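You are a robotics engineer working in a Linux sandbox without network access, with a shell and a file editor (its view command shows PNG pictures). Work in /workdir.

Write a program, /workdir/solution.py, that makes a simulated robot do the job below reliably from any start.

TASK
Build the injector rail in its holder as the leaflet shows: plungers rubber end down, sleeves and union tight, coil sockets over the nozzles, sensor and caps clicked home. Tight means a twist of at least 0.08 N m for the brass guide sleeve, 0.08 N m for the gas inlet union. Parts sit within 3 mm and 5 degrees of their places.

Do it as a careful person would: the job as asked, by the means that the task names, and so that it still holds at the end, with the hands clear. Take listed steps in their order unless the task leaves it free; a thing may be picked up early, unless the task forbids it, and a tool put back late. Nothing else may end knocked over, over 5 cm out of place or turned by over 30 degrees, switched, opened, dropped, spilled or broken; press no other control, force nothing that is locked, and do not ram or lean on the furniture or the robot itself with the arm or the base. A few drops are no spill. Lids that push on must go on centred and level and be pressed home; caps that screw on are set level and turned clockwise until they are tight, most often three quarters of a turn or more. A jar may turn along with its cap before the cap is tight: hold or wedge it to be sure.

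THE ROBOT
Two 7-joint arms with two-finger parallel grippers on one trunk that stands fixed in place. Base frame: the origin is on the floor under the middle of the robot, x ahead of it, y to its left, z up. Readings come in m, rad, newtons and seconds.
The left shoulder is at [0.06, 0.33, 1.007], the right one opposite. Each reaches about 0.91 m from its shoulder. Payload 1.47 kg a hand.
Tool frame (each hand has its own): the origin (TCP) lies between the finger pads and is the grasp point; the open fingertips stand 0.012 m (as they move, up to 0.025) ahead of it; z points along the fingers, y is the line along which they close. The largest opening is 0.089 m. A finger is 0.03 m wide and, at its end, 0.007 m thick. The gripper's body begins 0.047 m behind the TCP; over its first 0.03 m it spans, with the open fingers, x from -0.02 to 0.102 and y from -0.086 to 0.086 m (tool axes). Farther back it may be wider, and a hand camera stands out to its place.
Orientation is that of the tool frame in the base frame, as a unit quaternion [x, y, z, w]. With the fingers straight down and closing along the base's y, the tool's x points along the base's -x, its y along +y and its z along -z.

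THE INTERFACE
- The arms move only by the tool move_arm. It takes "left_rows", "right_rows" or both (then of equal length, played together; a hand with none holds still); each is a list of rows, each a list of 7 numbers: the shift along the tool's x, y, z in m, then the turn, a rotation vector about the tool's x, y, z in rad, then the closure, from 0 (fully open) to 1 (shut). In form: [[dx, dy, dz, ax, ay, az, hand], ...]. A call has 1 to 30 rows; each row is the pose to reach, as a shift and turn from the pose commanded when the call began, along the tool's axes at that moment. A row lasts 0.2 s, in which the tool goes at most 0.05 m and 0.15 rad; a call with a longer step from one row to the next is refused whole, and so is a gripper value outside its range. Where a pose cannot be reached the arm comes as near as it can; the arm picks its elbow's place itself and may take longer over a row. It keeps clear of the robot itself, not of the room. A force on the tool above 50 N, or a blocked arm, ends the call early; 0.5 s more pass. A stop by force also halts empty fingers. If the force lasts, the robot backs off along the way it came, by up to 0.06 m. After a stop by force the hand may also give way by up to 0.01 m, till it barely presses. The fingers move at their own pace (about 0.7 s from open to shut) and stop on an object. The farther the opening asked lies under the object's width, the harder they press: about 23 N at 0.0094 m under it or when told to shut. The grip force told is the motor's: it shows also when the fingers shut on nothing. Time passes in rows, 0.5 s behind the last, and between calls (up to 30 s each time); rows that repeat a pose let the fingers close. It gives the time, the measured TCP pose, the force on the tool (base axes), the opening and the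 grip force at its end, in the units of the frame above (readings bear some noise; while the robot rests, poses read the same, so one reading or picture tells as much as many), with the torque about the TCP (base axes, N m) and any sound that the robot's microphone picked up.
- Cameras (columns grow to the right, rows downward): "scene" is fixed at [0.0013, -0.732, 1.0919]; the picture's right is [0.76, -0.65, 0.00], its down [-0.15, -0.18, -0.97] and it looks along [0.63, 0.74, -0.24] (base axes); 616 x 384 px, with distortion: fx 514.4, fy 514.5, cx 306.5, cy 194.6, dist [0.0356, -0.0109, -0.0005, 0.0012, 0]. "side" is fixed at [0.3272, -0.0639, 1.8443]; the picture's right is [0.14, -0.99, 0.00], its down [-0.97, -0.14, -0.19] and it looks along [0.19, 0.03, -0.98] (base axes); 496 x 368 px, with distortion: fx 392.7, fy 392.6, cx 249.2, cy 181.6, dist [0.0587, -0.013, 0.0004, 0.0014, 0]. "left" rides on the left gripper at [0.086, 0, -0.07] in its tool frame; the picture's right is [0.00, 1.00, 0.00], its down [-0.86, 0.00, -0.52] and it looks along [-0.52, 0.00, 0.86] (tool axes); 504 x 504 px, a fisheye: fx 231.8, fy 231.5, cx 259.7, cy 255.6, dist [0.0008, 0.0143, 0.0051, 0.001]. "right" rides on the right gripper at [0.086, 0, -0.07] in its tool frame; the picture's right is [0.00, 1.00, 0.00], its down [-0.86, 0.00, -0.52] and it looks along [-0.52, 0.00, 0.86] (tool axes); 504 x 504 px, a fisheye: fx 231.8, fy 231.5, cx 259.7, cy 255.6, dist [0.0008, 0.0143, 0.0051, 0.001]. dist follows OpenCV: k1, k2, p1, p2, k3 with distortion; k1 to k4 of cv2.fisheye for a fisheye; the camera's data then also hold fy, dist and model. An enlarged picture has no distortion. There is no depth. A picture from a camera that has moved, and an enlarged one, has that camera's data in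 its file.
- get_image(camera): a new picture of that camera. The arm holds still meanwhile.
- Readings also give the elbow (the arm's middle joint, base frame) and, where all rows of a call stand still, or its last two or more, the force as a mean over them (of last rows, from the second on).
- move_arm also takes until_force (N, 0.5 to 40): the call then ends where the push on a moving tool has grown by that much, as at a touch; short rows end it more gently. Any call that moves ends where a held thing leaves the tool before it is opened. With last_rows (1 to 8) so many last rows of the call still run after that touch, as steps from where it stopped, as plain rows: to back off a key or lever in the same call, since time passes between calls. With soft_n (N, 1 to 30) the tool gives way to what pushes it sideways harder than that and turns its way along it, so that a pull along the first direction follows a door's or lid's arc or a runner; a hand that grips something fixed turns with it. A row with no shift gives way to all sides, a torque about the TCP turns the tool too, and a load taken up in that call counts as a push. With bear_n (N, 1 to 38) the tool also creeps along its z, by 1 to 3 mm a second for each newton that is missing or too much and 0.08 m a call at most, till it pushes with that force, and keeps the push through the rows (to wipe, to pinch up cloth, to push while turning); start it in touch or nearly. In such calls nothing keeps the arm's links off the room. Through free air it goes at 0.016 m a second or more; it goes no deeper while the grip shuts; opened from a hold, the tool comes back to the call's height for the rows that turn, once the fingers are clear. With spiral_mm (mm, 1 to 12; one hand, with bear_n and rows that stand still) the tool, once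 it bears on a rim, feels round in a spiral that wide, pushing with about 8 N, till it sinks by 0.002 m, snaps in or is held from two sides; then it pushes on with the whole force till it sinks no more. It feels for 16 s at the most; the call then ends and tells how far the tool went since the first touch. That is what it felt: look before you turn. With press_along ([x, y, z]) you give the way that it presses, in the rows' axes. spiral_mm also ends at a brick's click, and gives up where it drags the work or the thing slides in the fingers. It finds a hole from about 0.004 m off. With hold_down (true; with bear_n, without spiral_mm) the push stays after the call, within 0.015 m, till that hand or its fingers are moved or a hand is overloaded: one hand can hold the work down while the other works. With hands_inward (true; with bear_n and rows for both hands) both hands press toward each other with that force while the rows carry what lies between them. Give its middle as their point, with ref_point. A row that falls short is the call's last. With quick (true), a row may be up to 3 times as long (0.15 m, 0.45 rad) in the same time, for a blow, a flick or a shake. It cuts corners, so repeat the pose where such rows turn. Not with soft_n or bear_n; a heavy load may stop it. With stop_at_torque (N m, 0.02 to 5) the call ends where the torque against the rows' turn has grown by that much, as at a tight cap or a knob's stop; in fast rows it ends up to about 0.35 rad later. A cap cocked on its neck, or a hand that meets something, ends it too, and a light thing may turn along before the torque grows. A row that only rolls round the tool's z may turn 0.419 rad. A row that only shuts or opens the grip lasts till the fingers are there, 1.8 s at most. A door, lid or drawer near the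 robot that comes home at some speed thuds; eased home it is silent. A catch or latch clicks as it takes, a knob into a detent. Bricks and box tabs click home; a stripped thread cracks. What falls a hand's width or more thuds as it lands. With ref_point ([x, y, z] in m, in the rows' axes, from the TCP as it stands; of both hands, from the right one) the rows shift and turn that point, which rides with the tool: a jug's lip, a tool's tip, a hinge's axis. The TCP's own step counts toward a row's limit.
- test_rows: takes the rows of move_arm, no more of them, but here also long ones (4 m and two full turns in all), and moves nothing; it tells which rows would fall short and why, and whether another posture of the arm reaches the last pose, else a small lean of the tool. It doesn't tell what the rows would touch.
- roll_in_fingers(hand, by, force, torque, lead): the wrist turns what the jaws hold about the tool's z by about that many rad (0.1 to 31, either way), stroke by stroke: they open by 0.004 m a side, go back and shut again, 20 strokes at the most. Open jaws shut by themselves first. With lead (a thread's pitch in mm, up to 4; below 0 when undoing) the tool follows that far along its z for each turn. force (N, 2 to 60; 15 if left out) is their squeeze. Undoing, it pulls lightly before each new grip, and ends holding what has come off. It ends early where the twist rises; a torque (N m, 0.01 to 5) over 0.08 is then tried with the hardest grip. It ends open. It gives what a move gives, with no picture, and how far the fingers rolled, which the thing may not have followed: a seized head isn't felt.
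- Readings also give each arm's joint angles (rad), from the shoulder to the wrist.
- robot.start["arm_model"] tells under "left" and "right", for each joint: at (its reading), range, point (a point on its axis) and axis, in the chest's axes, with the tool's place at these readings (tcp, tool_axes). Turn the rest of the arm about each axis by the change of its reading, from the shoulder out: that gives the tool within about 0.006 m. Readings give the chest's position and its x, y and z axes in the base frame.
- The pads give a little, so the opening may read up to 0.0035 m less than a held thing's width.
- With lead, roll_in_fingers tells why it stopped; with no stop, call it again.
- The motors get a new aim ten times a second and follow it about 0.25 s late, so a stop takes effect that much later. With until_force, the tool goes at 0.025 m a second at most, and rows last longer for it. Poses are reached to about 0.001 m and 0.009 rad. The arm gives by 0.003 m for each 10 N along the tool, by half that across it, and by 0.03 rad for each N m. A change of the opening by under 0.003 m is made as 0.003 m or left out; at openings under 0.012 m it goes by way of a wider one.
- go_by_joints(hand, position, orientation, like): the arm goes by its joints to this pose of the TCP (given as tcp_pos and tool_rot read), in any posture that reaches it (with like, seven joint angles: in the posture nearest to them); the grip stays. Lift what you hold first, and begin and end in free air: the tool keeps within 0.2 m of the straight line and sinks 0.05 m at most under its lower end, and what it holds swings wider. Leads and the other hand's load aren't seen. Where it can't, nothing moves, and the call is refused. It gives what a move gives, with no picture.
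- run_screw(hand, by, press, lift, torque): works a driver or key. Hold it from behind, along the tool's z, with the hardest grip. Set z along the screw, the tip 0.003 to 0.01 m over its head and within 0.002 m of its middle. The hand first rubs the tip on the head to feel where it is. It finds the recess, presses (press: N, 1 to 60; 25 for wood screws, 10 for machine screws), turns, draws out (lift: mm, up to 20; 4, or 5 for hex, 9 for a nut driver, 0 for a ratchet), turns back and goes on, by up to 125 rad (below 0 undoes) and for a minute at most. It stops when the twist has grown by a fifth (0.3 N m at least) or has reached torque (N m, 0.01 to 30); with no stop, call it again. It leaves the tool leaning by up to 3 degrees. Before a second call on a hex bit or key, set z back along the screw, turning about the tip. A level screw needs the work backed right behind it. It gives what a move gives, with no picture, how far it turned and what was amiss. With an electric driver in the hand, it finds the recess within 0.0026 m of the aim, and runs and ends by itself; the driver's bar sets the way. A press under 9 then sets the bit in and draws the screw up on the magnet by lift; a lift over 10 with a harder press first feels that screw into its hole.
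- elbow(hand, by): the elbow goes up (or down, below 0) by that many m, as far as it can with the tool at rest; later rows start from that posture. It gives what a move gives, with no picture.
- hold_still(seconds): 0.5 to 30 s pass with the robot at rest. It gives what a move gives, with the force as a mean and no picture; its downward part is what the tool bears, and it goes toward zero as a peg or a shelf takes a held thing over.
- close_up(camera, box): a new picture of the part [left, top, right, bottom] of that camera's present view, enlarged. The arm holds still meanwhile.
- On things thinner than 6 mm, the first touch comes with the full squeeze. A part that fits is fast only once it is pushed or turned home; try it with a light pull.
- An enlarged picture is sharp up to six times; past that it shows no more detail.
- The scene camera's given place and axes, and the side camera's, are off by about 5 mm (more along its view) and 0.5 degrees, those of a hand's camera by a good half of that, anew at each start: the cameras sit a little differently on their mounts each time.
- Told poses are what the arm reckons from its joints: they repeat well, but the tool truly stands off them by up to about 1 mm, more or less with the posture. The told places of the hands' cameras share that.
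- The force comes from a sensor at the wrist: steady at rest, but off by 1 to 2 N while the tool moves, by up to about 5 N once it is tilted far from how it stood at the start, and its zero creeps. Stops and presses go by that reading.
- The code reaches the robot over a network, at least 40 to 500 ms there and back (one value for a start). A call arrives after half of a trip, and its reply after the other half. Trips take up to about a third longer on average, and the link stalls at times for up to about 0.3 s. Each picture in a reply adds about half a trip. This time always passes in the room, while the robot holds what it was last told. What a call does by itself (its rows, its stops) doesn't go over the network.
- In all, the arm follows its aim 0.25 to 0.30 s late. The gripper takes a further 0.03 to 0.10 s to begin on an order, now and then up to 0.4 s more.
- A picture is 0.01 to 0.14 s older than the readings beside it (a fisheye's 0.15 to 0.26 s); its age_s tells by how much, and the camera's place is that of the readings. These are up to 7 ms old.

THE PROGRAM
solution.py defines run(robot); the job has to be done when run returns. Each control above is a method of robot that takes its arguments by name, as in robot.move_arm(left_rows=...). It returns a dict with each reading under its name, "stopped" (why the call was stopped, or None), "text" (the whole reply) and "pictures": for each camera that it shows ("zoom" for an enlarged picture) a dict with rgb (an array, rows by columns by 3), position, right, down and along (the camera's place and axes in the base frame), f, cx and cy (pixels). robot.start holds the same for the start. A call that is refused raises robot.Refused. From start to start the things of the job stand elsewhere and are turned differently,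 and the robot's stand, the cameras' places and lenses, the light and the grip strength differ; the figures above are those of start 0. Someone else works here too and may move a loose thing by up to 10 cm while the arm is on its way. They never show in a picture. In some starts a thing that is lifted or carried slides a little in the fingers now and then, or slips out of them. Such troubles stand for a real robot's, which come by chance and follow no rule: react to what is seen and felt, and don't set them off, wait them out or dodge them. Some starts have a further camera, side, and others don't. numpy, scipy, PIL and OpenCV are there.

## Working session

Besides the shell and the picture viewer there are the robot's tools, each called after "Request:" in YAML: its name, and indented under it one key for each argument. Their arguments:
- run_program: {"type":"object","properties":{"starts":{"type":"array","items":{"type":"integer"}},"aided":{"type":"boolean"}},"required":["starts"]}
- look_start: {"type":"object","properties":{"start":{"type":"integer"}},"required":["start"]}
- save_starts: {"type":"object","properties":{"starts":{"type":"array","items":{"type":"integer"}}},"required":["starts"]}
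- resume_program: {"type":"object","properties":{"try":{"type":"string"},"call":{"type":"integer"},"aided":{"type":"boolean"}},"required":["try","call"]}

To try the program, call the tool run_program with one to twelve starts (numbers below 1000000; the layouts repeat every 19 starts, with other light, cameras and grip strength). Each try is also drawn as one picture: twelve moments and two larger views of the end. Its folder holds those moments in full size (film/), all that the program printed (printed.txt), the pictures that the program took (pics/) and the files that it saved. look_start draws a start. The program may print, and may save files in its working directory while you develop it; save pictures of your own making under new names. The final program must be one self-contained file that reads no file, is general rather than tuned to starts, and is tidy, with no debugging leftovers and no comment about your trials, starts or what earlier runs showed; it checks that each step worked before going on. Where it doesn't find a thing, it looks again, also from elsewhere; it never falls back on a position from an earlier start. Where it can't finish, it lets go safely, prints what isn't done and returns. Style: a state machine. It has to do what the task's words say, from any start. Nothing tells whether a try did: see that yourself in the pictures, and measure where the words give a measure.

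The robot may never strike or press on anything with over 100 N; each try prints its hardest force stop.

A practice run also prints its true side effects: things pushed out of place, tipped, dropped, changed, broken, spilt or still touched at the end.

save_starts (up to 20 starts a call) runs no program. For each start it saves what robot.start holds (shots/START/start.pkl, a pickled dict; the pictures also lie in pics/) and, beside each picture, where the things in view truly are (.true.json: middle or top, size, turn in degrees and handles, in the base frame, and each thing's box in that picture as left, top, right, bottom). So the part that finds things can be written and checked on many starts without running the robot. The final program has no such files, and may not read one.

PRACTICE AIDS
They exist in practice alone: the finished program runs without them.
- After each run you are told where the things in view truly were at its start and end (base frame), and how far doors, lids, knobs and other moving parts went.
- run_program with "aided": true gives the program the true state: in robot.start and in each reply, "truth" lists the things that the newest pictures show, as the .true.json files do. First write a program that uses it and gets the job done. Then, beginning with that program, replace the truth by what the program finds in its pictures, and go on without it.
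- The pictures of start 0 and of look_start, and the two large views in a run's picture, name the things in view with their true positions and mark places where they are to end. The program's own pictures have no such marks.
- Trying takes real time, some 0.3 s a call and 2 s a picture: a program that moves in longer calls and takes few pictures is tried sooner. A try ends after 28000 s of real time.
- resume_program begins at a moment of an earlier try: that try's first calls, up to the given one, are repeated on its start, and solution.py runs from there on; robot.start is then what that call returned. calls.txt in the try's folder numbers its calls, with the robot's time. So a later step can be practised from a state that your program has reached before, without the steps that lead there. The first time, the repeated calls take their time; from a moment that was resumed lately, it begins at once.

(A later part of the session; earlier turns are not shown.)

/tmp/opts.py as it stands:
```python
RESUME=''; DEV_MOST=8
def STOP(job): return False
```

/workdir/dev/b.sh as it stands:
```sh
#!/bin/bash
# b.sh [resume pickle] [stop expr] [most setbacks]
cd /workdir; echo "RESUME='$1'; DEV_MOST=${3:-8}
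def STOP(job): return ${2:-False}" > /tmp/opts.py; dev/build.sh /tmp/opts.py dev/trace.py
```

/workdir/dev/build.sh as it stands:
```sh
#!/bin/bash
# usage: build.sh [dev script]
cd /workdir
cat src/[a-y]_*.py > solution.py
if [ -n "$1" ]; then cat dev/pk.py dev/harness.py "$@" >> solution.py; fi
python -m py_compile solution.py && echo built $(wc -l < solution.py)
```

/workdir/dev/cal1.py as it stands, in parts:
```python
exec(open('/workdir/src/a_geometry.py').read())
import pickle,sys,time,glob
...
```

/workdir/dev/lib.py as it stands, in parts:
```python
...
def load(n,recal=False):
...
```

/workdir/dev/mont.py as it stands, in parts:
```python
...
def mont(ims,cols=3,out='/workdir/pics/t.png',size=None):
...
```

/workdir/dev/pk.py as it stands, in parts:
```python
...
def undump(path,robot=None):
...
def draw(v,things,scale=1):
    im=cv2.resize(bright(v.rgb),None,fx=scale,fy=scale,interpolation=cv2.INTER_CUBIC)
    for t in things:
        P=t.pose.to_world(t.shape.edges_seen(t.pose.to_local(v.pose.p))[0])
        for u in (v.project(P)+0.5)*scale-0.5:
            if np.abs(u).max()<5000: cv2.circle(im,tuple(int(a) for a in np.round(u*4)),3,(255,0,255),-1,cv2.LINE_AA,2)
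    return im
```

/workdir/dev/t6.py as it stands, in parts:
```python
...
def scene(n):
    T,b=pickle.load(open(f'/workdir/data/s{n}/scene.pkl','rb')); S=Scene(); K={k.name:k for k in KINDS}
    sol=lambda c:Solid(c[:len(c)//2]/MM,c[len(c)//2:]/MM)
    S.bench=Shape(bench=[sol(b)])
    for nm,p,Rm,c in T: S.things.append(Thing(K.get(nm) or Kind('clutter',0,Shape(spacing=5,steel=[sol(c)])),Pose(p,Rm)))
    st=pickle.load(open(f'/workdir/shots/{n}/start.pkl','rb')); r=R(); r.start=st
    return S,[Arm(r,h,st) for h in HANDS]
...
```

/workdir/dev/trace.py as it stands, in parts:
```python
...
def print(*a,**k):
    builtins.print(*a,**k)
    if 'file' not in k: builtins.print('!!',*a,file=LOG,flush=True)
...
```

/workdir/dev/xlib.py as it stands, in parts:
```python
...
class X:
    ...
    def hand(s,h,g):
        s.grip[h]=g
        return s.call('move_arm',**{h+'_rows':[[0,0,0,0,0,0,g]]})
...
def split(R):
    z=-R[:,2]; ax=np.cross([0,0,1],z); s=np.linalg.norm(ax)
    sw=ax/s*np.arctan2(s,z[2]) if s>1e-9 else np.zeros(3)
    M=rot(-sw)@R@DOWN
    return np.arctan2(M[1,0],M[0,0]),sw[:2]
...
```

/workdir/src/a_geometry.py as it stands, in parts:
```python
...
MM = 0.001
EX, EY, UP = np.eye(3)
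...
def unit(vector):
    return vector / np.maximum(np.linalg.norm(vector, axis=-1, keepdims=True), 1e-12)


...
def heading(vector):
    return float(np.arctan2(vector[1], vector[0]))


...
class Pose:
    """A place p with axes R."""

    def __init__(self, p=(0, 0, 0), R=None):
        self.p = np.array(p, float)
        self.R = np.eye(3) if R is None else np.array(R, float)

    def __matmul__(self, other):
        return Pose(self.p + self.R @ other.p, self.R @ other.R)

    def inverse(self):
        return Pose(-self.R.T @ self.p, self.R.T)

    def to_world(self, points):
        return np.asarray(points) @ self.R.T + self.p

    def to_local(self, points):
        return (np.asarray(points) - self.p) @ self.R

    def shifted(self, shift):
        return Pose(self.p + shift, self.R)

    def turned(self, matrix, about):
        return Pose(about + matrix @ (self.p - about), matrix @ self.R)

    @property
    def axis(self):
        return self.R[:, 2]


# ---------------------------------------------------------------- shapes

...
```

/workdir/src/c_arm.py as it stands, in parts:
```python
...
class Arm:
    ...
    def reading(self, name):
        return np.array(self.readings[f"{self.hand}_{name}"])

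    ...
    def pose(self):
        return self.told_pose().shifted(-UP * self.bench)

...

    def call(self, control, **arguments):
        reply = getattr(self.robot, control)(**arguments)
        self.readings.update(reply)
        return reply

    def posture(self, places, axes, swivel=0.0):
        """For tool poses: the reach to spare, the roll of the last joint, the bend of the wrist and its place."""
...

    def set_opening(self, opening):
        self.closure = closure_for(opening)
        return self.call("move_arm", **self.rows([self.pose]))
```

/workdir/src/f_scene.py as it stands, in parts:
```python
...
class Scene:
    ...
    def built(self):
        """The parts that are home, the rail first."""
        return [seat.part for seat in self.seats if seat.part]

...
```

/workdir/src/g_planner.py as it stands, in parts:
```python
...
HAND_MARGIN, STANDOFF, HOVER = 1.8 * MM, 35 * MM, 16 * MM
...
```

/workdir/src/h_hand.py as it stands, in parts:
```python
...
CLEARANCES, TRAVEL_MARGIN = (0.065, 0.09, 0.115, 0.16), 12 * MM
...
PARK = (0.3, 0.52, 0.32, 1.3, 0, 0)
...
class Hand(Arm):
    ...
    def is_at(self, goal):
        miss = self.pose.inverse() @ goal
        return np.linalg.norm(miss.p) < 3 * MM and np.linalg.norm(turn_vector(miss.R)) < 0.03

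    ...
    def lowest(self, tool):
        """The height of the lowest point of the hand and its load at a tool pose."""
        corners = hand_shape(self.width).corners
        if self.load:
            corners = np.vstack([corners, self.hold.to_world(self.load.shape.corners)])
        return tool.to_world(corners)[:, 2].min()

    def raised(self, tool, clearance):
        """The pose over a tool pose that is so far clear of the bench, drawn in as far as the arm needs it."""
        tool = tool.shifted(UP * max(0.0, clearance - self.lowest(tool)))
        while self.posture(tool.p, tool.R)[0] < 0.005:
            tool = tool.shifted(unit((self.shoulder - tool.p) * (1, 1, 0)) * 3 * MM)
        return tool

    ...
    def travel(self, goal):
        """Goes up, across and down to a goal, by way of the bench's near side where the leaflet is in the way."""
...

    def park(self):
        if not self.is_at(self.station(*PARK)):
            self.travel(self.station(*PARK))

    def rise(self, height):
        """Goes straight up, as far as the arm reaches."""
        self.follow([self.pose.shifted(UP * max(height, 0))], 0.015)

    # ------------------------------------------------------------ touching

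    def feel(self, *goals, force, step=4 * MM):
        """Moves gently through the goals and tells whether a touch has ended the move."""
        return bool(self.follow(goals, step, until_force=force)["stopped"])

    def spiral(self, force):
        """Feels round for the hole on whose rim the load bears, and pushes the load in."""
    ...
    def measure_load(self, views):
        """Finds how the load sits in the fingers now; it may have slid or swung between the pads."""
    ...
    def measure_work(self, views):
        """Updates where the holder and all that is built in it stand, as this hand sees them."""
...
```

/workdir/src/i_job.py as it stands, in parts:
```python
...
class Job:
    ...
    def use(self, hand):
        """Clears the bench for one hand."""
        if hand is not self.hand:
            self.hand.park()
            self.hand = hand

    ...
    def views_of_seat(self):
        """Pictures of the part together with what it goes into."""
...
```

Request:
resume_program:
  try: "021_start0"
  call: 328

```text
start 0: the program ran to its end; ended at 1009 s after 18 calls; force stops 0; side effects: none; picture: runs/022_start0/film.png
truly, at the start (base frame, m): injector rail middle [0.556, -0.151, 0.755], turned 10.0 degrees; injector plunger middle [0.583, 0.321, 0.758], turned 164.0 degrees; injector coil middle [0.654, 0.348, 0.755], turned 4.0 degrees; injector plunger middle [0.753, 0.324, 0.768], turned -93.0 degrees; injector coil middle [0.539, 0.23, 0.755], turned 92.0 degrees; injector plunger middle [0.751, 0.288, 0.768], turned -93.0 degrees; injector coil middle [0.744, -0.369, 0.755], turned -18.0 degrees; injector plunger middle [0.653, 0.231, 0.758], turned 112.0 degrees; injector coil middle [0.49, -0.288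, 0.755], turned 179.0 degrees; brass guide sleeve middle [0.742, -0.242, 0.75], turned 157.0 degrees; coil retaining cap middle [0.456, 0.183, 0.746], turned -43.0 degrees; brass guide sleeve middle [0.532, -0.231, 0.75], turned -177.0 degrees; coil retaining cap middle [0.611, 0.035, 0.746], turned -103.0 degrees; brass guide sleeve middle [0.646, -0.354, 0.75], turned 20.0 degrees; coil retaining cap middle [0.534, 0.089, 0.746], turned 132.0 degrees; brass guide sleeve middle [0.815, -0.146, 0.75], turned 180.0 degrees
truly, at the end (base frame, m): injector rail middle [0.676, 0.05, 0.763], turned -90.0 degrees; injector plunger middle [0.685, -0.013, 0.78], turned 162.0 degrees; injector coil middle [0.654, 0.348, 0.755], turned 4.0 degrees; injector plunger middle [0.685, 0.029, 0.78], turned -97.0 degrees; injector coil middle [0.539, 0.23, 0.755], turned 92.0 degrees; injector plunger middle [0.685, 0.071, 0.78], turned -90.0 degrees; injector coil middle [0.744, -0.369, 0.755], turned -18.0 degrees; injector plunger middle [0.685, 0.113, 0.78], turned 119.0 degrees; injector coil middle [0.49, -0.288, 0.755], turned 179.0 degrees; brass guide sleeve middle [0.685, 0.113, 0.799], turned -30.0 degrees; coil retaining cap middle [0.456, 0.183, 0.746], turned -43.0 degrees; brass guide sleeve middle [0.685, 0.071, 0.799], turned 60.0 degrees; coil retaining cap middle [0.611, 0.035, 0.746], turned -103.0 degrees; brass guide sleeve middle [0.685, 0.029, 0.799], turned 105.0 degrees; coil retaining cap middle [0.534, 0.089, 0.746], turned 132.0 degrees; brass guide sleeve middle [0.685, -0.013, 0.799], turned 2.0 degrees
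start t 959.0 [ 0.49 -0.04  0.07] [ 3.06 -1.34 -1.66  1.75 -1.68  2.1  -0.51] [ 0.35 -0.3   1.07] 
elbow t 960.4 [ 0.49 -0.04  0.07] [ 3.06 -1.3  -1.69  1.75 -1.65  2.07 -0.5 ] [ 0.35 -0.3   1.08] right hand out of reach, approached as far as the arm can: row 1
up t 963.3 [ 0.45 -0.25  0.25] [ 2.09 -1.52 -0.96  2.11 -1.18  2.05 -1.16] [ 0.24 -0.56  1.05] 
joints t 966.4 [ 0.45 -0.25  0.25] [ 0.24 -0.25 -0.04  2.24 -0.01  1.16 -2.13] [ 0.04 -0.34  1.3 ] 
go t 969.3 [ 0.3  -0.52  0.32] [-0.12 -0.67 -0.39  2.31 -0.24  1.46 -2.25] [-0.08 -0.33  1.27] 
   predicted [ 0.27 -2.51  1.44]
  elbow t 970.6 [ 0.3  -0.52  0.32] [-0.32 -0.63 -0.26  2.31 -0.15  1.44 -2.35] [-0.07 -0.3   1.27] right hand out of reach, approached as far as the arm can: row 1
go t 975.4 [0.55 0.1  0.1 ] [ 0.5   0.78  0.33  1.32 -0.26  1.09 -2.79] [ 0.26 -0.2   1.18] 
   predicted [ 0.07 -2.92  1.08]
  elbow t 976.6 [0.55 0.1  0.1 ] [ 0.5   0.78  0.33  1.32 -0.26  1.09 -2.79] [ 0.26 -0.2   1.18] right hand out of reach, approached as far as the arm can: row 1
go t 982.1 [ 0.35 -0.3   0.1 ] [ 0.09 -0.4   0.02  2.84  0.01  0.7  -1.04] [-0.01 -0.34  1.3 ] 
   predicted [ 0.42 -1.04  0.72]
  elbow t 983.2 [ 0.35 -0.3   0.1 ] [ 0.09 -0.4   0.02  2.84  0.01  0.7  -1.04] [-0.01 -0.34  1.3 ] right hand out of reach, approached as far as the arm can: row 1
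go t 988.5 [ 0.5 -0.   0.1] [ 0.62  0.75  0.41  1.5  -0.92  1.56  2.46] [ 0.24 -0.18  1.19] 
   predicted [0.1  2.35 1.42]
  elbow t 989.9 [ 0.5 -0.   0.1] [ 0.73  0.72  0.25  1.51 -0.83  1.5   2.42] [ 0.22 -0.17  1.19] right hand out of reach, approached as far as the arm can: row 1
go t 997.5 [ 0.4 -0.1  0.1] [ 0.21  0.19  0.66  2.3  -0.79  1.07 -0.73] [ 0.15 -0.28  1.29] 
   predicted [ 0.27 -0.81  1.02]
  elbow t 998.7 [ 0.4 -0.1  0.1] [ 0.21  0.19  0.66  2.3  -0.79  1.07 -0.73] [ 0.15 -0.28  1.29] right hand out of reach, approached as far as the arm can: row 1
go t 1002.1 [ 0.3  -0.52  0.32] [-0.07 -0.66 -0.42  2.29 -0.26  1.47 -2.23] [-0.08 -0.34  1.27] 
   predicted [ 0.27 -2.51  1.44]
  elbow t 1003.4 [ 0.3  -0.52  0.32] [-0.21 -0.63 -0.33  2.29 -0.2   1.45 -2.3 ] [-0.07 -0.32  1.27] right hand out of reach, approached as far as the arm can: row 1
go t 1007.8 [0.55 0.1  0.1 ] [ 0.56  0.77  0.24  1.31 -0.18  1.08 -2.82] [ 0.26 -0.19  1.18] 
   predicted [ 0.07 -2.92  1.08]
  elbow t 1009.0 [0.55 0.1  0.1 ] [ 0.56  0.77  0.24  1.31 -0.18  1.08 -2.82] [ 0.26 -0.19  1.18] right hand out of reach, approached as far as the arm can: row 1
```

```bash
cd /workdir; ls runs/021_start0/pics | sed -n '1,4p'; ls runs/021_start0/pics | wc -l; ls runs/021_start0/pics | tail -4; cat runs/021_start0/pics/$(ls runs/021_start0/pics | grep json | tail -1) | head -c 700; echo; sed -n '334,340p' runs/021_start0/calls.txt | cut -c1-200; ls runs/021_start0/033*.jpg; du -sh runs/021_start0 runs; df -h /workdir | tail -1
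```

```text
000_left.json
000_left.png
000_right.json
000_right.png
310
485_zoom.json
485_zoom.png
487_zoom.json
487_zoom.png
{"position": [0.6217, -0.123, 0.8536], "right": [-0.7084, -0.7058, 0.0023], "down": [-0.603, 0.607, 0.5175], "along": [-0.3667, 0.3652, -0.8556], "f": 877.4, "cx": 233.1, "cy": 93.7, "age_s": 0.191}
334 969.1 s move_arm
335 971.9 s move_arm
336 972.2 s close_up
337 974.3 s move_arm
338 974.6 s close_up
339 978.6 s move_arm
340 980.9 s move_arm
runs/021_start0/0330_approach_union_91.jpg
runs/021_start0/0332_grasp_union_92.jpg
runs/021_start0/0336_align_union_93.jpg
runs/021_start0/0338_align_union_94.jpg
runs/021_start0/0338_workfail_95.jpg
58M	runs/021_start0
1.1G	runs
/dev/vda        252G  2.6G   79G   4% /
```

```bash
cd /workdir; cat > dev/replay.py <<'E'
# offline replay of a run: R=Replay('runs/021_start0',334); job=R.job
import re,ast
class Replay:
    class Refused(Exception): pass
    def __init__(s,run,n):
        s.run=run=glob.glob('/workdir/runs/%s*'%run)[0]; s.n=n; s.replies={}
        for l in open(run+'/calls.log'):
            k=int(l.split()[0]); t=l.split(' | ',1)[1]; d={'text':t.replace(' ; ','\n'),'stopped':None,'pictures':{}}
            for part in t.split(' ; '):
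                if ': ' in part:
                    a,b=part.strip().split(': ',1)
                    if a.startswith('stopped'): d['stopped']=b
                    elif a=='heard': d[a]=b
                    else:
                        try: d[a]=ast.literal_eval(b)
                        except Exception: pass
            s.replies[k]=d
        calls=[int(l.split()[0]) for l in open(run+'/calls.txt') if l.strip().endswith('close_up')]
        pics=sorted(glob.glob(run+'/pics/*_zoom.json'),key=lambda f:int(os.path.basename(f).split('_')[0]))
        s.pics=dict(zip(calls[::-1],pics[::-1]))
        s.job=undump(run+'/ck%d.pkl'%n,s)
    def __getattr__(s,name):
        def f(**k):
            s.n+=1
            if name=='close_up':
                p=json.load(open(s.pics[s.n])); p['rgb']=cv2.imread(s.pics[s.n][:-4]+'png')[...,::-1].copy(); return {'pictures':{'zoom':p}}
            return s.replies[s.n]
        return f
E
echo "exec(open('/workdir/dev/replay.py').read())" >> dev/lib.py
cat > dev/t7.py <<'E'
exec(open('/workdir/dev/lib.py').read())
ims=[]
for ck in (334,351,411):
    R=Replay('021',ck); job=R.job; h=job.hand; seat=job.transfer.seat
    h.travel(job.transfer.tool_at_goal.shifted(UP*(seat.depth+HOVER)))
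    V=job.views_of_seat(); h.measure_load(V)
    work=job.scene.built()
    print([ (t.kind.name,t.pose.p/MM) for t in work])
    ims.append(draw(V[0],[work[0],*work[5:9]]))
    old=work[0].pose; h.measure_work(V); print((work[0].pose.p-old.p)/MM)
    ims.append(draw(V[0],[work[0],*work[5:9]]))
mont(ims[::2]+ims[1::2],3)
E
python dev/t7.py
```

```text
[('rail', array([684.52,  48.73,   8.47])), ('plunger', array([684.59, 112.88,  22.73])), ('plunger', array([684.53,  70.12,  22.74])), ('plunger', array([684.46,  27.35,  22.76])), ('plunger', array([684.4 , -15.42,  22.77])), ('sleeve', array([684.58, 112.89,  33.95])), ('sleeve', array([684.51,  70.12,  33.96])), ('sleeve', array([684.45,  27.35,  33.97])), ('sleeve', array([684.38, -15.41,  33.98])), ('sensor', array([684.65, 155.14,  28.84]))]
[-0.01  3.24 -0.08]
[('rail', array([684.51,  51.97,   8.4 ])), ('plunger', array([684.54, 118.49,  23.21])), ('plunger', array([684.51,  74.15,  23.23])), ('plunger', array([684.47,  29.8 ,  23.25])), ('plunger', array([684.44, -14.54,  23.26])), ('sleeve', array([684.52, 118.5 ,  34.88])), ('sleeve', array([684.49,  74.15,  34.89])), ('sleeve', array([684.45,  29.81,  34.91])), ('sleeve', array([684.42, -14.53,  34.92])), ('sensor', array([684.57, 162.31,  29.56]))]
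[0. 0. 0.]
[('rail', array([684.51,  51.97,   8.4 ])), ('plunger', array([684.54, 118.49,  23.21])), ('plunger', array([684.51,  74.15,  23.23])), ('plunger', array([684.47,  29.8 ,  23.25])), ('plunger', array([684.44, -14.54,  23.26])), ('sleeve', array([684.52, 118.5 ,  34.88])), ('sleeve', array([684.49,  74.15,  34.89])), ('sleeve', array([684.45,  29.81,  34.91])), ('sleeve', array([684.42, -14.53,  34.92])), ('sensor', array([684.57, 162.31,  29.56]))]
[2.22 1.78 0.68]
```

View /workdir/pics/t.png

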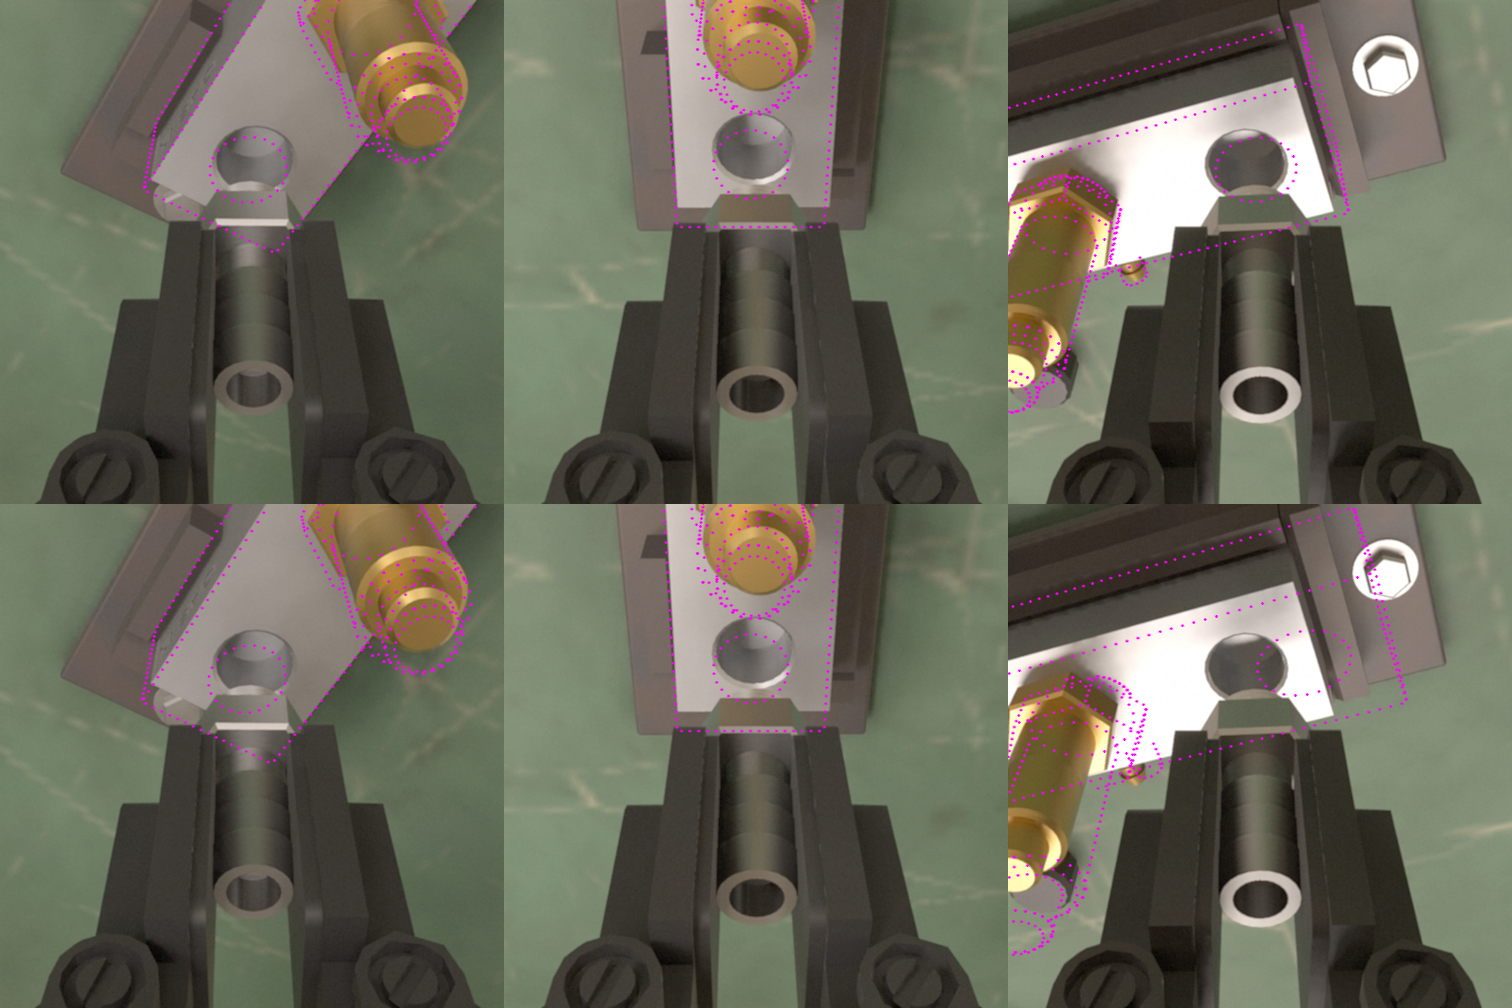

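```bash
cd /workdir; python - <<'E'
import re
def sub(f,a,b):
    s=open(f).read(); assert s.count(a)==1,(f,a,s.count(a)); open(f,'w').write(s.replace(a,b))
sub('src/a_geometry.py','''        return Pose(-self.R.T @ self.p, self.R.T)
''','''        back = np.linalg.inv(self.R)
        return Pose(-back @ self.p, back)
''')
sub('src/c_arm.py','''    def call(self, control, **arguments):''','''    @property
    def twist(self):
        """How far the upper arm has rolled; it wanders as the arm moves about."""
        return abs(self.reading("joint angles")[2])

    def call(self, control, **arguments):''')
sub('src/c_arm.py','''    def set_opening(self, opening):''','''    def go_by_joints(self, goal):
        """Goes to a pose near the shoulder, in the posture that has the elbow up."""
        like = [-self.side * heading(goal.p - self.shoulder), -0.6, 0.0, 2.3, 0.0, 1.4,
                -self.side * self.posture(goal.p, goal.R)[1]]
        self.call("go_by_joints", hand=self.hand, position=list(goal.p + UP * self.bench),
                  orientation=list(Rotation.from_matrix(goal.R).as_quat()), like=like)

    def set_opening(self, opening):''')
sub('src/h_hand.py','''    def park(self):
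        if not self.is_at(self.station(*PARK)):
            self.travel(self.station(*PARK))
''','''    def park(self):
        """Goes to the side of the bench, where there is room to untwist the arm."""
        station = self.station(*PARK)
        if not self.is_at(station):
            try:
                self.travel(station)
            except Setback:
                inward = unit((self.pose.p - self.shoulder) * (1, 1, 0))
                near = Pose(self.shoulder * (1, 1, 0) + 0.36 * inward + UP * station.p[2], self.pose.R)
                self.feel(self.raised(self.pose, CLEARANCES[-1]), near, force=8, step=5 * MM)
                if self.lowest(self.pose) < CLEARANCES[-1]:
                    raise
        if self.twist > 0.3 or not self.is_at(station):
            self.go_by_joints(station)
''')
sub('src/i_job.py','''        """Clears the bench for one hand."""
        if hand is not self.hand:
''','''        """Clears the bench for one hand, and has that hand start out in an easy posture."""
        if hand is not self.hand or hand.twist > 0.8:
''')
E
cat > dev/sub.py <<'E'
def sub(f,a,b):
    f='/workdir/src/'+[x for x in __import__('os').listdir('/workdir/src') if x.startswith(f)][0] if len(f)==1 else f
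    s=open(f).read(); assert s.count(a)==1,(f,a,s.count(a)); open(f,'w').write(s.replace(a,b))
E
python - <<'E'
exec(open('/workdir/dev/lib.py').read())
job=undump('/workdir/runs/021_start0/ck299.pkl')
for t in job.scene.things:
    e=np.abs(t.pose.R.T@t.pose.R-np.eye(3)).max()
    if e>1e-9: print(t.kind.name,e)
    t.pose=Pose(t.pose.p,Rotation.from_matrix(t.pose.R).as_matrix())
print([t.pose.p/MM for t in job.scene.built()])
E
```

```text
holder 0.03967190616219973
rail 0.039671906162198844
sleeve 0.038174887860426665
sleeve 0.039616422565002196
sleeve 0.039671830050987955
sleeve 0.03966985116135491
plunger 0.03967190605779347
plunger 0.03967190615833327
plunger 0.039671906162056736
plunger 0.039671903343267534
[array([684.52,  48.73,   8.47]), array([684.59, 112.88,  22.73]), array([684.53,  70.12,  22.74]), array([684.46,  27.35,  22.76]), array([684.4 , -15.42,  22.77]), array([684.58, 112.89,  33.95]), array([684.51,  70.12,  33.96]), array([684.45,  27.35,  33.97]), array([684.38, -15.41,  33.98]), array([684.65, 155.14,  28.84])]
```

```bash
cd /workdir; dev/b.sh
```

```text
built 1984
```

Request:
run_program:
  starts: [0,1,2,3]

```text
start 0: the program ran to its end; ended at 1418 s after 520 calls; force stops 0; side effects: none; picture: runs/023_start0/film.png
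truly, at the start (base frame, m): injector rail middle [0.556, -0.151, 0.755], turned 10.0 degrees; injector plunger middle [0.583, 0.321, 0.758], turned 164.0 degrees; injector coil middle [0.654, 0.348, 0.755], turned 4.0 degrees; injector plunger middle [0.753, 0.324, 0.768], turned -93.0 degrees; injector coil middle [0.539, 0.23, 0.755], turned 92.0 degrees; injector plunger middle [0.751, 0.288, 0.768], turned -93.0 degrees; injector coil middle [0.744, -0.369, 0.755], turned -18.0 degrees; injector plunger middle [0.653, 0.231, 0.758], turned 112.0 degrees; injector coil middle [0.49, -0.288, 0.755], turned 179.0 degrees; brass guide sleeve middle [0.742, -0.242, 0.75], turned 157.0 degrees; coil retaining cap middle [0.456, 0.183, 0.746], turned -43.0 degrees; brass guide sleeve middle [0.532, -0.231, 0.75], turned -177.0 degrees; coil retaining cap middle [0.611, 0.035, 0.746], turned -103.0 degrees; brass guide sleeve middle [0.646, -0.354, 0.75], turned 20.0 degrees; coil retaining cap middle [0.534, 0.089, 0.746], turned 132.0 degrees; brass guide sleeve middle [0.815, -0.146, 0.75], turned 180.0 degrees
truly, at the end (base frame, m): injector rail middle [0.676, 0.049, 0.763], turned -90.0 degrees; injector plunger middle [0.685, -0.014, 0.78], turned 171.0 degrees; injector coil middle [0.679, 0.113, 0.802], turned -91.0 degrees; injector plunger middle [0.685, 0.028, 0.78], turned -97.0 degrees; injector coil middle [0.679, 0.071, 0.802], turned -90.0 degrees; injector plunger middle [0.685, 0.071, 0.78], turned -90.0 degrees; injector coil middle [0.679, 0.029, 0.802], turned -90.0 degrees; injector plunger middle [0.685, 0.113, 0.78], turned 114.0 degrees; injector coil middle [0.679, -0.013, 0.802], turned -89.0 degrees; brass guide sleeve middle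 [0.685, 0.112, 0.799], turned -31.0 degrees; coil retaining cap middle [0.685, 0.028, 0.824], turned -43.0 degrees; brass guide sleeve middle [0.685, 0.07, 0.799], turned 60.0 degrees; coil retaining cap middle [0.685, 0.112, 0.824], turned -100.0 degrees; brass guide sleeve middle [0.685, 0.028, 0.799], turned 111.0 degrees; coil retaining cap middle [0.685, 0.07, 0.824], turned 131.0 degrees; brass guide sleeve middle [0.685, -0.014, 0.799], turned 4.0 degrees
The injector rail is built.
real 835 s, cpu 66 s

start 1: the program ran to its end; ended at 178 s after 83 calls; force stops 0; side effects: none; picture: runs/023_start1/film.png
truly, at the start (base frame, m): injector rail middle [0.483, 0.054, 0.755], turned -136.0 degrees; injector plunger middle [0.679, 0.3, 0.768], turned -93.0 degrees; injector coil middle [0.79, 0.309, 0.755], turned -52.0 degrees; injector plunger middle [0.678, 0.264, 0.768], turned -93.0 degrees; injector coil middle [0.73, 0.082, 0.755], turned 126.0 degrees; injector plunger middle [0.676, 0.228, 0.768], turned -93.0 degrees; injector coil middle [0.476, -0.284, 0.755], turned 75.0 degrees; injector plunger middle [0.62, 0.141, 0.758], turned 66.0 degrees; injector coil middle [0.425, -0.17, 0.755], turned -55.0 degrees; brass guide sleeve middle [0.655, -0.46, 0.75], turned 140.0 degrees; coil retaining cap middle [0.764, 0.219, 0.746], turned -11.0 degrees; brass guide sleeve middle [0.69, -0.196, 0.75], turned -50.0 degrees; coil retaining cap middle [0.524, -0.087, 0.746], turned 85.0 degrees; brass guide sleeve middle [0.672, -0.338, 0.75], turned 4.0 degrees; coil retaining cap middle [0.869, -0.32, 0.746], turned -122.0 degrees; brass guide sleeve middle [0.723, -0.071, 0.75], turned -28.0 degrees
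truly, at the end (base frame, m): injector rail middle [0.621, -0.045, 0.777], turned -90.0 degrees; injector plunger middle [0.679, 0.3, 0.768], turned -93.0 degrees; injector coil middle [0.79, 0.309, 0.755], turned -52.0 degrees; injector plunger middle [0.678, 0.264, 0.768], turned -93.0 degrees; injector coil middle [0.73, 0.082, 0.755], turned 126.0 degrees; injector plunger middle [0.676, 0.228, 0.768], turned -93.0 degrees; injector coil middle [0.476, -0.284, 0.755], turned 75.0 degrees; injector plunger middle [0.62, 0.141, 0.758], turned 66.0 degrees; injector coil middle [0.425, -0.17, 0.755], turned -55.0 degrees; brass guide sleeve middle [0.655, -0.46, 0.75], turned 140.0 degrees; coil retaining cap middle [0.764, 0.219, 0.746], turned -11.0 degrees; brass guide sleeve middle [0.69, -0.196, 0.75], turned -50.0 degrees; coil retaining cap middle [0.524, -0.087, 0.746], turned 85.0 degrees; brass guide sleeve middle [0.672, -0.338, 0.75], turned 4.0 degrees; coil retaining cap middle [0.869, -0.32, 0.746], turned -122.0 degrees; brass guide sleeve middle [0.723, -0.071, 0.75], turned -28.0 degrees
align: the right hand did not get to its goal: out of reach
Not done: rail, plunger A, plunger B, plunger C, plunger D, sleeve A, sleeve B, sleeve C, sleeve D, sensor, union, coil A, coil B, coil C, coil D, cap A, cap B, cap C, cap D
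real 142 s, cpu 35 s

start 2: the program ran to its end; ended at 1408 s after 578 calls; force stops 0; side effects: none; picture: runs/023_start2/film.png
truly, at the start (base frame, m): injector rail middle [0.479, 0.059, 0.755], turned -87.0 degrees; injector plunger middle [0.576, 0.394, 0.768], turned -89.0 degrees; injector coil middle [0.779, 0.438, 0.755], turned -149.0 degrees; injector plunger middle [0.576, 0.358, 0.768], turned -89.0 degrees; injector coil middle [0.705, 0.137, 0.755], turned -170.0 degrees; injector plunger middle [0.577, 0.322, 0.768], turned -89.0 degrees; injector coil middle [0.367, 0.192, 0.755], turned -171.0 degrees; injector plunger middle [0.69, 0.292, 0.758], turned 19.0 degrees; injector coil middle [0.649, 0.047, 0.755], turned -95.0 degrees; brass guide sleeve middle [0.764, -0.169, 0.75], turned 101.0 degrees; coil retaining cap middle [0.419, 0.4, 0.746], turned 67.0 degrees; brass guide sleeve middle [0.405, -0.185, 0.75], turned 46.0 degrees; coil retaining cap middle [0.333, 0.138, 0.746], turned 87.0 degrees; brass guide sleeve middle [0.601, -0.27, 0.75], turned 21.0 degrees; coil retaining cap middle [0.62, -0.335, 0.746], turned -132.0 degrees; brass guide sleeve middle [0.476, -0.095, 0.75], turned 5.0 degrees
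truly, at the end (base frame, m): injector rail middle [0.575, 0.1, 0.763], turned -90.0 degrees; injector plunger middle [0.585, 0.037, 0.78], turned -90.0 degrees; injector coil middle [0.579, 0.121, 0.802], turned -89.0 degrees; injector plunger middle [0.585, 0.079, 0.78], turned -90.0 degrees; injector coil middle [0.579, 0.037, 0.802], turned -91.0 degrees; injector plunger middle [0.585, 0.121, 0.78], turned -91.0 degrees; injector coil middle [0.579, 0.079, 0.802], turned -89.0 degrees; injector plunger middle [0.585, 0.163, 0.78], turned 15.0 degrees; injector coil middle [0.579, 0.163, 0.802], turned -89.0 degrees; brass guide sleeve middle [0.585, 0.163, 0.799], turned -100.0 degrees; coil retaining cap middle [0.585, 0.121, 0.824], turned 68.0 degrees; brass guide sleeve middle [0.585, 0.079, 0.799], turned -45.0 degrees; coil retaining cap middle [0.585, 0.163, 0.824], turned 86.0 degrees; brass guide sleeve middle [0.585, 0.121, 0.799], turned 135.0 degrees; coil retaining cap middle [0.585, 0.037, 0.824], turned -128.0 degrees; brass guide sleeve middle [0.585, 0.037, 0.799], turned 120.0 degrees
verify: the rail is not home
put_down: something is in the way under a sleeve
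approach: a coil is not where it was
grasp: a cap slipped out of the fingers
The injector rail is built.
real 895 s, cpu 73 s

start 3: the program ran to its end; ended at 1613 s after 612 calls; force stops 0; side effects: none; picture: runs/023_start3/film.png
truly, at the start (base frame, m): injector rail middle [0.531, -0.019, 0.755], turned -6.0 degrees; injector plunger middle [0.686, 0.381, 0.758], turned -136.0 degrees; injector coil middle [0.591, 0.401, 0.755], turned 94.0 degrees; injector plunger middle [0.774, 0.269, 0.768], turned -85.0 degrees; injector coil middle [0.633, 0.265, 0.755], turned -46.0 degrees; injector plunger middle [0.581, 0.321, 0.758], turned -168.0 degrees; injector coil middle [0.882, -0.166, 0.755], turned 115.0 degrees; injector plunger middle [0.78, 0.197, 0.768], turned -85.0 degrees; injector coil middle [0.488, -0.26, 0.755], turned 90.0 degrees; brass guide sleeve middle [0.77, -0.024, 0.75], turned 56.0 degrees; coil retaining cap middle [0.491, 0.249, 0.746], turned 76.0 degrees; brass guide sleeve middle [0.843, -0.271, 0.75], turned 83.0 degrees; coil retaining cap middle [0.615, 0.096, 0.746], turned 161.0 degrees; brass guide sleeve middle [0.499, -0.115, 0.75], turned 168.0 degrees; coil retaining cap middle [0.731, -0.379, 0.746], turned -60.0 degrees; brass guide sleeve middle [0.792, -0.18, 0.75], turned -68.0 degrees
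truly, at the end (base frame, m): injector rail middle [0.676, 0.05, 0.763], turned -90.0 degrees; injector plunger middle [0.685, 0.029, 0.78], turned -144.0 degrees; injector coil middle [0.679, 0.113, 0.802], turned -90.0 degrees; injector plunger middle [0.685, 0.113, 0.78], turned -82.0 degrees; injector coil middle [0.679, 0.071, 0.802], turned -90.0 degrees; injector plunger middle [0.685, 0.071, 0.78], turned -163.0 degrees; injector coil middle [0.679, 0.029, 0.802], turned -91.0 degrees; injector plunger middle [0.685, -0.013, 0.78], turned -53.0 degrees; injector coil middle [0.679, -0.013, 0.802], turned -91.0 degrees; brass guide sleeve middle [0.685, -0.013, 0.799], turned -55.0 degrees; coil retaining cap middle [0.685, 0.071, 0.824], turned 75.0 degrees; brass guide sleeve middle [0.685, 0.029, 0.799], turned -121.0 degrees; coil retaining cap middle [0.685, 0.113, 0.824], turned 175.0 degrees; brass guide sleeve middle [0.685, 0.113, 0.799], turned 15.0 degrees; coil retaining cap middle [0.685, 0.029, 0.824], turned -61.0 degrees; brass guide sleeve middle [0.685, 0.071, 0.799], turned 50.0 degrees
insert: the plunger C does not go in
The injector rail is built.
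real 1006 s, cpu 72 s
```

View /workdir/runs/023_start0/film.png

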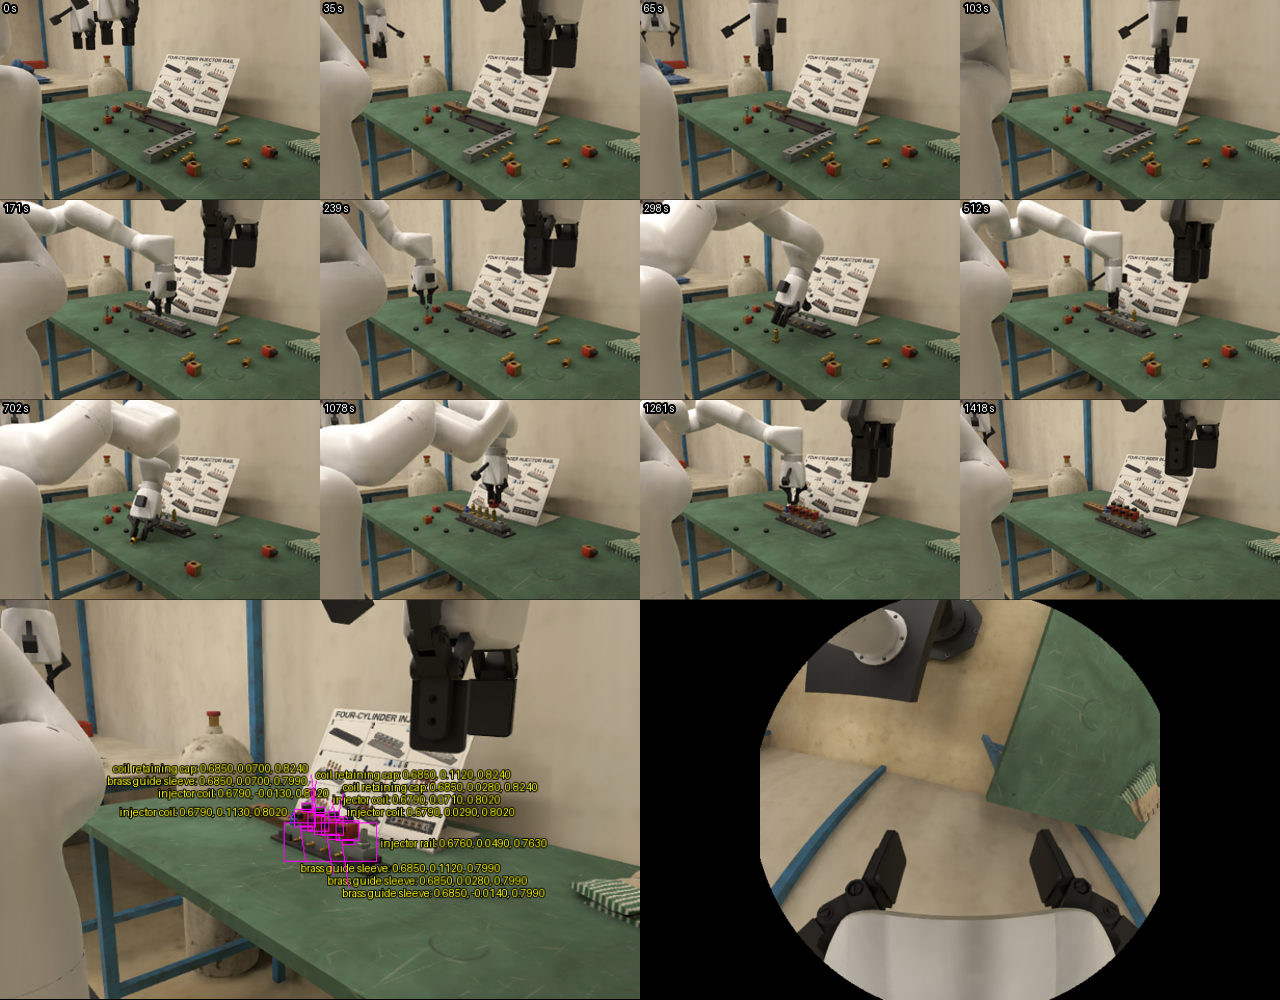

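```bash
cd /workdir; cat > dev/tr.sh <<'E'
#!/bin/bash
# tr.sh run from to : trace between two call numbers
awk -v a=$2 -v b=$3 '/^[A-Z_]+ call/{c=$3} c>=a && c<=b' /workdir/runs/$1*/trace.txt | sed -E 's/ +/ /g; s/\[ /[/g; s/ real [0-9]+//' | cut -c1-${4:-230}
E
cat > dev/ctx.sh <<'E'
#!/bin/bash
# ctx.sh run [before] [after]: trace round each message
grep -B${2:-8} -A${3:-2} -E '^!! ([a-z_]+:|There|Not)' /workdir/runs/$1/trace.txt | sed -E 's/ +/ /g; s/\[ /[/g; s/ real [0-9]+//' | cut -c1-${4:-260}
E
chmod +x dev/*.sh; dev/tr.sh 023_start1 56 90 330; echo; dev/ctx.sh 023_start2 9 4; echo; dev/ctx.sh 023_start3 22 4
```

```text
SEARCH call 57 t 104
PLAN call 57 t 104
APPROACH call 57 t 104 rail [0.49 0.05 0.02] tilt 0 right jaws 0 lean 0 open 48.0 -> rail
 measure rail share 0.75 n 1 first 0.75 d [1.14 -0.13 0.9 ] [-0.01 0.12 0.04]
GRASP call 59 t 137
 measure rail share 0.75 n 1 first 0.75 d [-0.44 -0.26 0.32] [-0.04 0.02 -0.04]
ALIGN call 63 t 144
 measure rail load share 0.76 n 1 first 0.76 d [0.41 -0.36 0.04] [-0.23 -0.11 0.09]
 work share 0.91 [-2.59 0.37 -5.48] [0. 0. -0.09]
 measure rail load share 0.72 n 1 first 0.72 d [0.05 0.12 -0.4 ] [-0.06 0.08 0.01]
 work share 0.48 [1.15 -0.84 2.99] [-0. 0.01 -0.02]
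 measure rail load share 0.72 n 1 first 0.72 d [0.09 -0.07 0.27] [-0.05 0.01 -0.01]
 work share 0.61 [-1.44 -1.48 -3.43] [-0. 0.03 0.12]
 measure rail load share 0.72 n 1 first 0.72 d [-0.02 -0.07 0.05] [-0.04 -0.08 0.02]
 work share 0.62 [-2. -0.88 -3.76] [-0.01 -0.02 0.11]
!! align: the right hand did not get to its goal: out of reach
RECOVER call 77 t 159
FINISH call 78 t 163
 79 move_arm {'until_force': 4} TOUCH w34.1 [0.7 -0.4 -4.5] 
!! Not done: rail, plunger A, plunger B, plunger C, plunger D, sleeve A, sleeve B, sleeve C, sleeve D, sensor, union, coil A, coil B, coil C, coil D, cap A, cap B, cap C, cap D
!! s, cpu 35 s

 measure rail load share 0.78 n 1 first 0.78 d [-0.3 -0.36 -0.53] [-0.06 -2.85 0.02]
 73 move_arm {'bear_n': 8, 'spiral_mm': 3.5} the left tool went since the first touch: [-0.0003, -0.0002, -0.0065] stopped in row 3 (left hand): it sank and bears again, or is held from two sides; the commanded pose is now the measured one w34.1 [1. 0.1 -3.8] 
 74 move_arm {'until_force': 5} TOUCH w34.1 [0.8 0. -4.8] [0.96 -0.37 -1.27] [-0.68 2.01 0.54]
FASTEN call 74 t 150
 75 move_arm {} w40.8 [0.2 -0.3 0.1] 
 76 move_arm {} w40.8 [0.2 0. 0. ] 
VERIFY call 76 t 152
 work share 0.62 [0.12 -0.37 0.2 ] [0.01 0.01 0.42]
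 measure rail share 0.74 n 1 first 0.74 d [2.22 0.09 1.8 ] [1.07 -0.02 -0.42]
!! verify: the rail is not home
RECOVER call 78 t 152
SEARCH call 79 t 156
PLAN call 79 t 156
APPROACH call 79 t 156 rail [0.58 0.1 0.02] tilt 1 left jaws 0 lean 25 open 48.0 -> [0.46 -0.38 0. ]
--
 measure sleeve share 0.84 n 1 first 0.84 d [-0.75 -0.86 0.61] [0.03 0.23 -0.11]
PLAN call 233 t 545
APPROACH call 233 t 545 sleeve [0.6 -0.27 0.01] tilt 96 right jaws 3 lean -30 open 30.0 -> [0.46 0.1 0. ]
 measure sleeve share 0.78 n 1 first 0.78 d [-0.34 0.83 -0.62] [-0.09 -0.05 -0.16]
GRASP call 235 t 549
 measure sleeve share 0.80 n 1 first 0.80 d [0.42 0.11 -0.41] [-0.03 -0.05 -0.05]
PUT_DOWN call 239 t 555
 measure sleeve load share 0.80 n 1 first 0.80 d [-0.22 -0.25 0.03] [0.03 -0.03 0.31]
 242 move_arm {'until_force': 4} TOUCH w16.0 [0. 0.6 0.2] 
!! put_down: something is in the way under a sleeve
RECOVER call 242 t 562
PUT_DOWN call 243 t 567
 measure sleeve load share 0.80 n 1 first 0.80 d [-0.24 0.12 0. ] [0.05 -0.09 0.22]
 246 move_arm {'until_force': 4} TOUCH w16.0 [0.4 1.5 -1.1] 
--
 386 roll_in_fingers {'by': 25.0, 'torque': 0.13, 'lead': 1.5} fingers rolled: 5.411 strokes: 4 stopped: the twist at the wrist rose to the torque asked for w19.6 [0.2 -0.4 0.1] 
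 387 move_arm {} w19.6 [0.2 -0.3 0.2] 
 388 move_arm {} w19.6 [0.1 -0.2 -0.1] 
VERIFY call 388 t 1034
 work share 0.76 [-0.55 -0.51 -0.46] [-0. -0. 0.06]
 measure union share 0.59 n 6 first 0.59 d [-1.07 0.33 1.61] [0.2 0.16 -0.9 ]
PLAN call 389 t 1034
APPROACH call 389 t 1034 coil [0.65 0.05 0.02] tilt 0 left jaws 0 lean 0 open 42.0 -> coil A
 measure coil share 0.16 n 1 first 0.16 d [0. 0. 0.] [0. 0. 0.]
!! approach: a coil is not where it was
RECOVER call 391 t 1039
SEARCH call 392 t 1042
 found [('coil', array([0.72, 0.04, 0.02]), 0)]
PLAN call 398 t 1055
--
VERIFY call 535 t 1323
 work share 0.61 [-0.44 -0.24 0.14] [0. 0. 0.03]
 measure cap share 0.83 n 1 first 0.83 d [-0.52 -0.2 0.15] [0.09 -0.29 -1.93]
PLAN call 536 t 1323
APPROACH call 536 t 1323 cap [0.62 -0.33 0.01] tilt 0 right jaws 0 lean 0 open 33.8 -> cap D
 measure cap share 0.72 n 1 first 0.72 d [-0.22 0.39 0.46] [-0.01 0.02 -0.82]
GRASP call 540 t 1333
 measure cap share 0.78 n 1 first 0.78 d [-0.96 0.04 0.21] [-0.01 0. -0.14]
 544 move_arm {} stopped in row 5 (right hand): the held thing left the tool; the commanded pose is now the measured one w0.0 [-0.4 1.1 -0.9] 
!! grasp: a cap slipped out of the fingers
RECOVER call 544 t 1339
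SEARCH call 545 t 1343
 found [('cap', array([0.63, -0.33, 0.01]), 0)]
PLAN call 552 t 1359

VERIFY call 113 t 244
 work share 0.79 [0.31 0.45 0.19] [0. 0. 0.02]
 measure plunger share 0.81 n 1 first 0.81 d [0.2 -0.39 -0.29] [-0.27 0.02 0.98]
PLAN call 114 t 244
APPROACH call 114 t 244 plunger [0.69 0.38 0.02] tilt 0 left jaws 0 lean 0 open 26.0 -> plunger C
 measure plunger share 0.74 n 1 first 0.74 d [-1.09 -0.05 0.01] [0. 0. 0.77]
GRASP call 116 t 248
 measure plunger share 0.83 n 1 first 0.83 d [0.02 -0.27 -0.36] [-0.01 0.01 -0.29]
ALIGN call 120 t 255
 measure plunger load share 0.85 n 1 first 0.85 d [0.52 0.3 -0.7 ] [0.45 -0.03 -0. ]
 work share 0.73 [0.09 -0.26 -0.02] [0. -0. -0.06]
 measure plunger load share 0.82 n 1 first 0.82 d [0.51 0.36 -0.32] [0.12 -0.22 -0. ]
 work share 0.75 [0.27 -0.12 -0.09] [-0. -0. -0.01]
INSERT call 124 t 261
 125 move_arm {'until_force': 5} TOUCH w12.0 [-0.2 0.3 -0.1] [-0.16 0.2 6.66] [0. 0.53 -0. ]
 measure plunger load share 0.81 n 1 first 0.81 d [-0.34 -0.33 -0.94] [0. -0.52 0. ]
 127 move_arm {'bear_n': 8, 'spiral_mm': 3.5} the left tool went since the first touch: [-0.0012, 0.0006, -0.0027] w12.0 [0.8 -1. 9. ] [-0.69 0.67 -2.1 ] [-0.13 -0.29 0. ]
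 128 move_arm {'until_force': 5} w12.0 [-1.5 0. 12.8] [-0.49 0.87 -2.2 ] [-0.13 -0.29 0. ]
 measure plunger load share 0.87 n 1 first 0.87 d [-0.17 -0.1 -1.46] [-0.13 -1.01 -0.01]
 130 move_arm {'until_force': 5} w12.0 [-1.7 0.5 16.9] [0.03 1.58 -1.04] [0.88 -0.53 -0. ]
 measure plunger load share 0.85 n 1 first 0.85 d [-0.03 -0.08 -0.28] [-0.09 -0.01 -0. ]
 132 move_arm {'until_force': 5} w12.0 [-2.5 0.7 18.5] [0.35 1.33 -4.36] [0.89 -0.28 0. ]
!! insert: the plunger C does not go in
RECOVER call 132 t 288
 133 move_arm {'until_force': 8} TOUCH w12.0 [2.6 -1.3 0.7] [-0.71 2.44 -3.35] [1.06 0.05 0. ]
PUT_DOWN call 133 t 290
 measure plunger load share 0.81 n 1 first 0.81 d [-0.3 0.16 -3.03] [0.02 1.72 -0. ]
```

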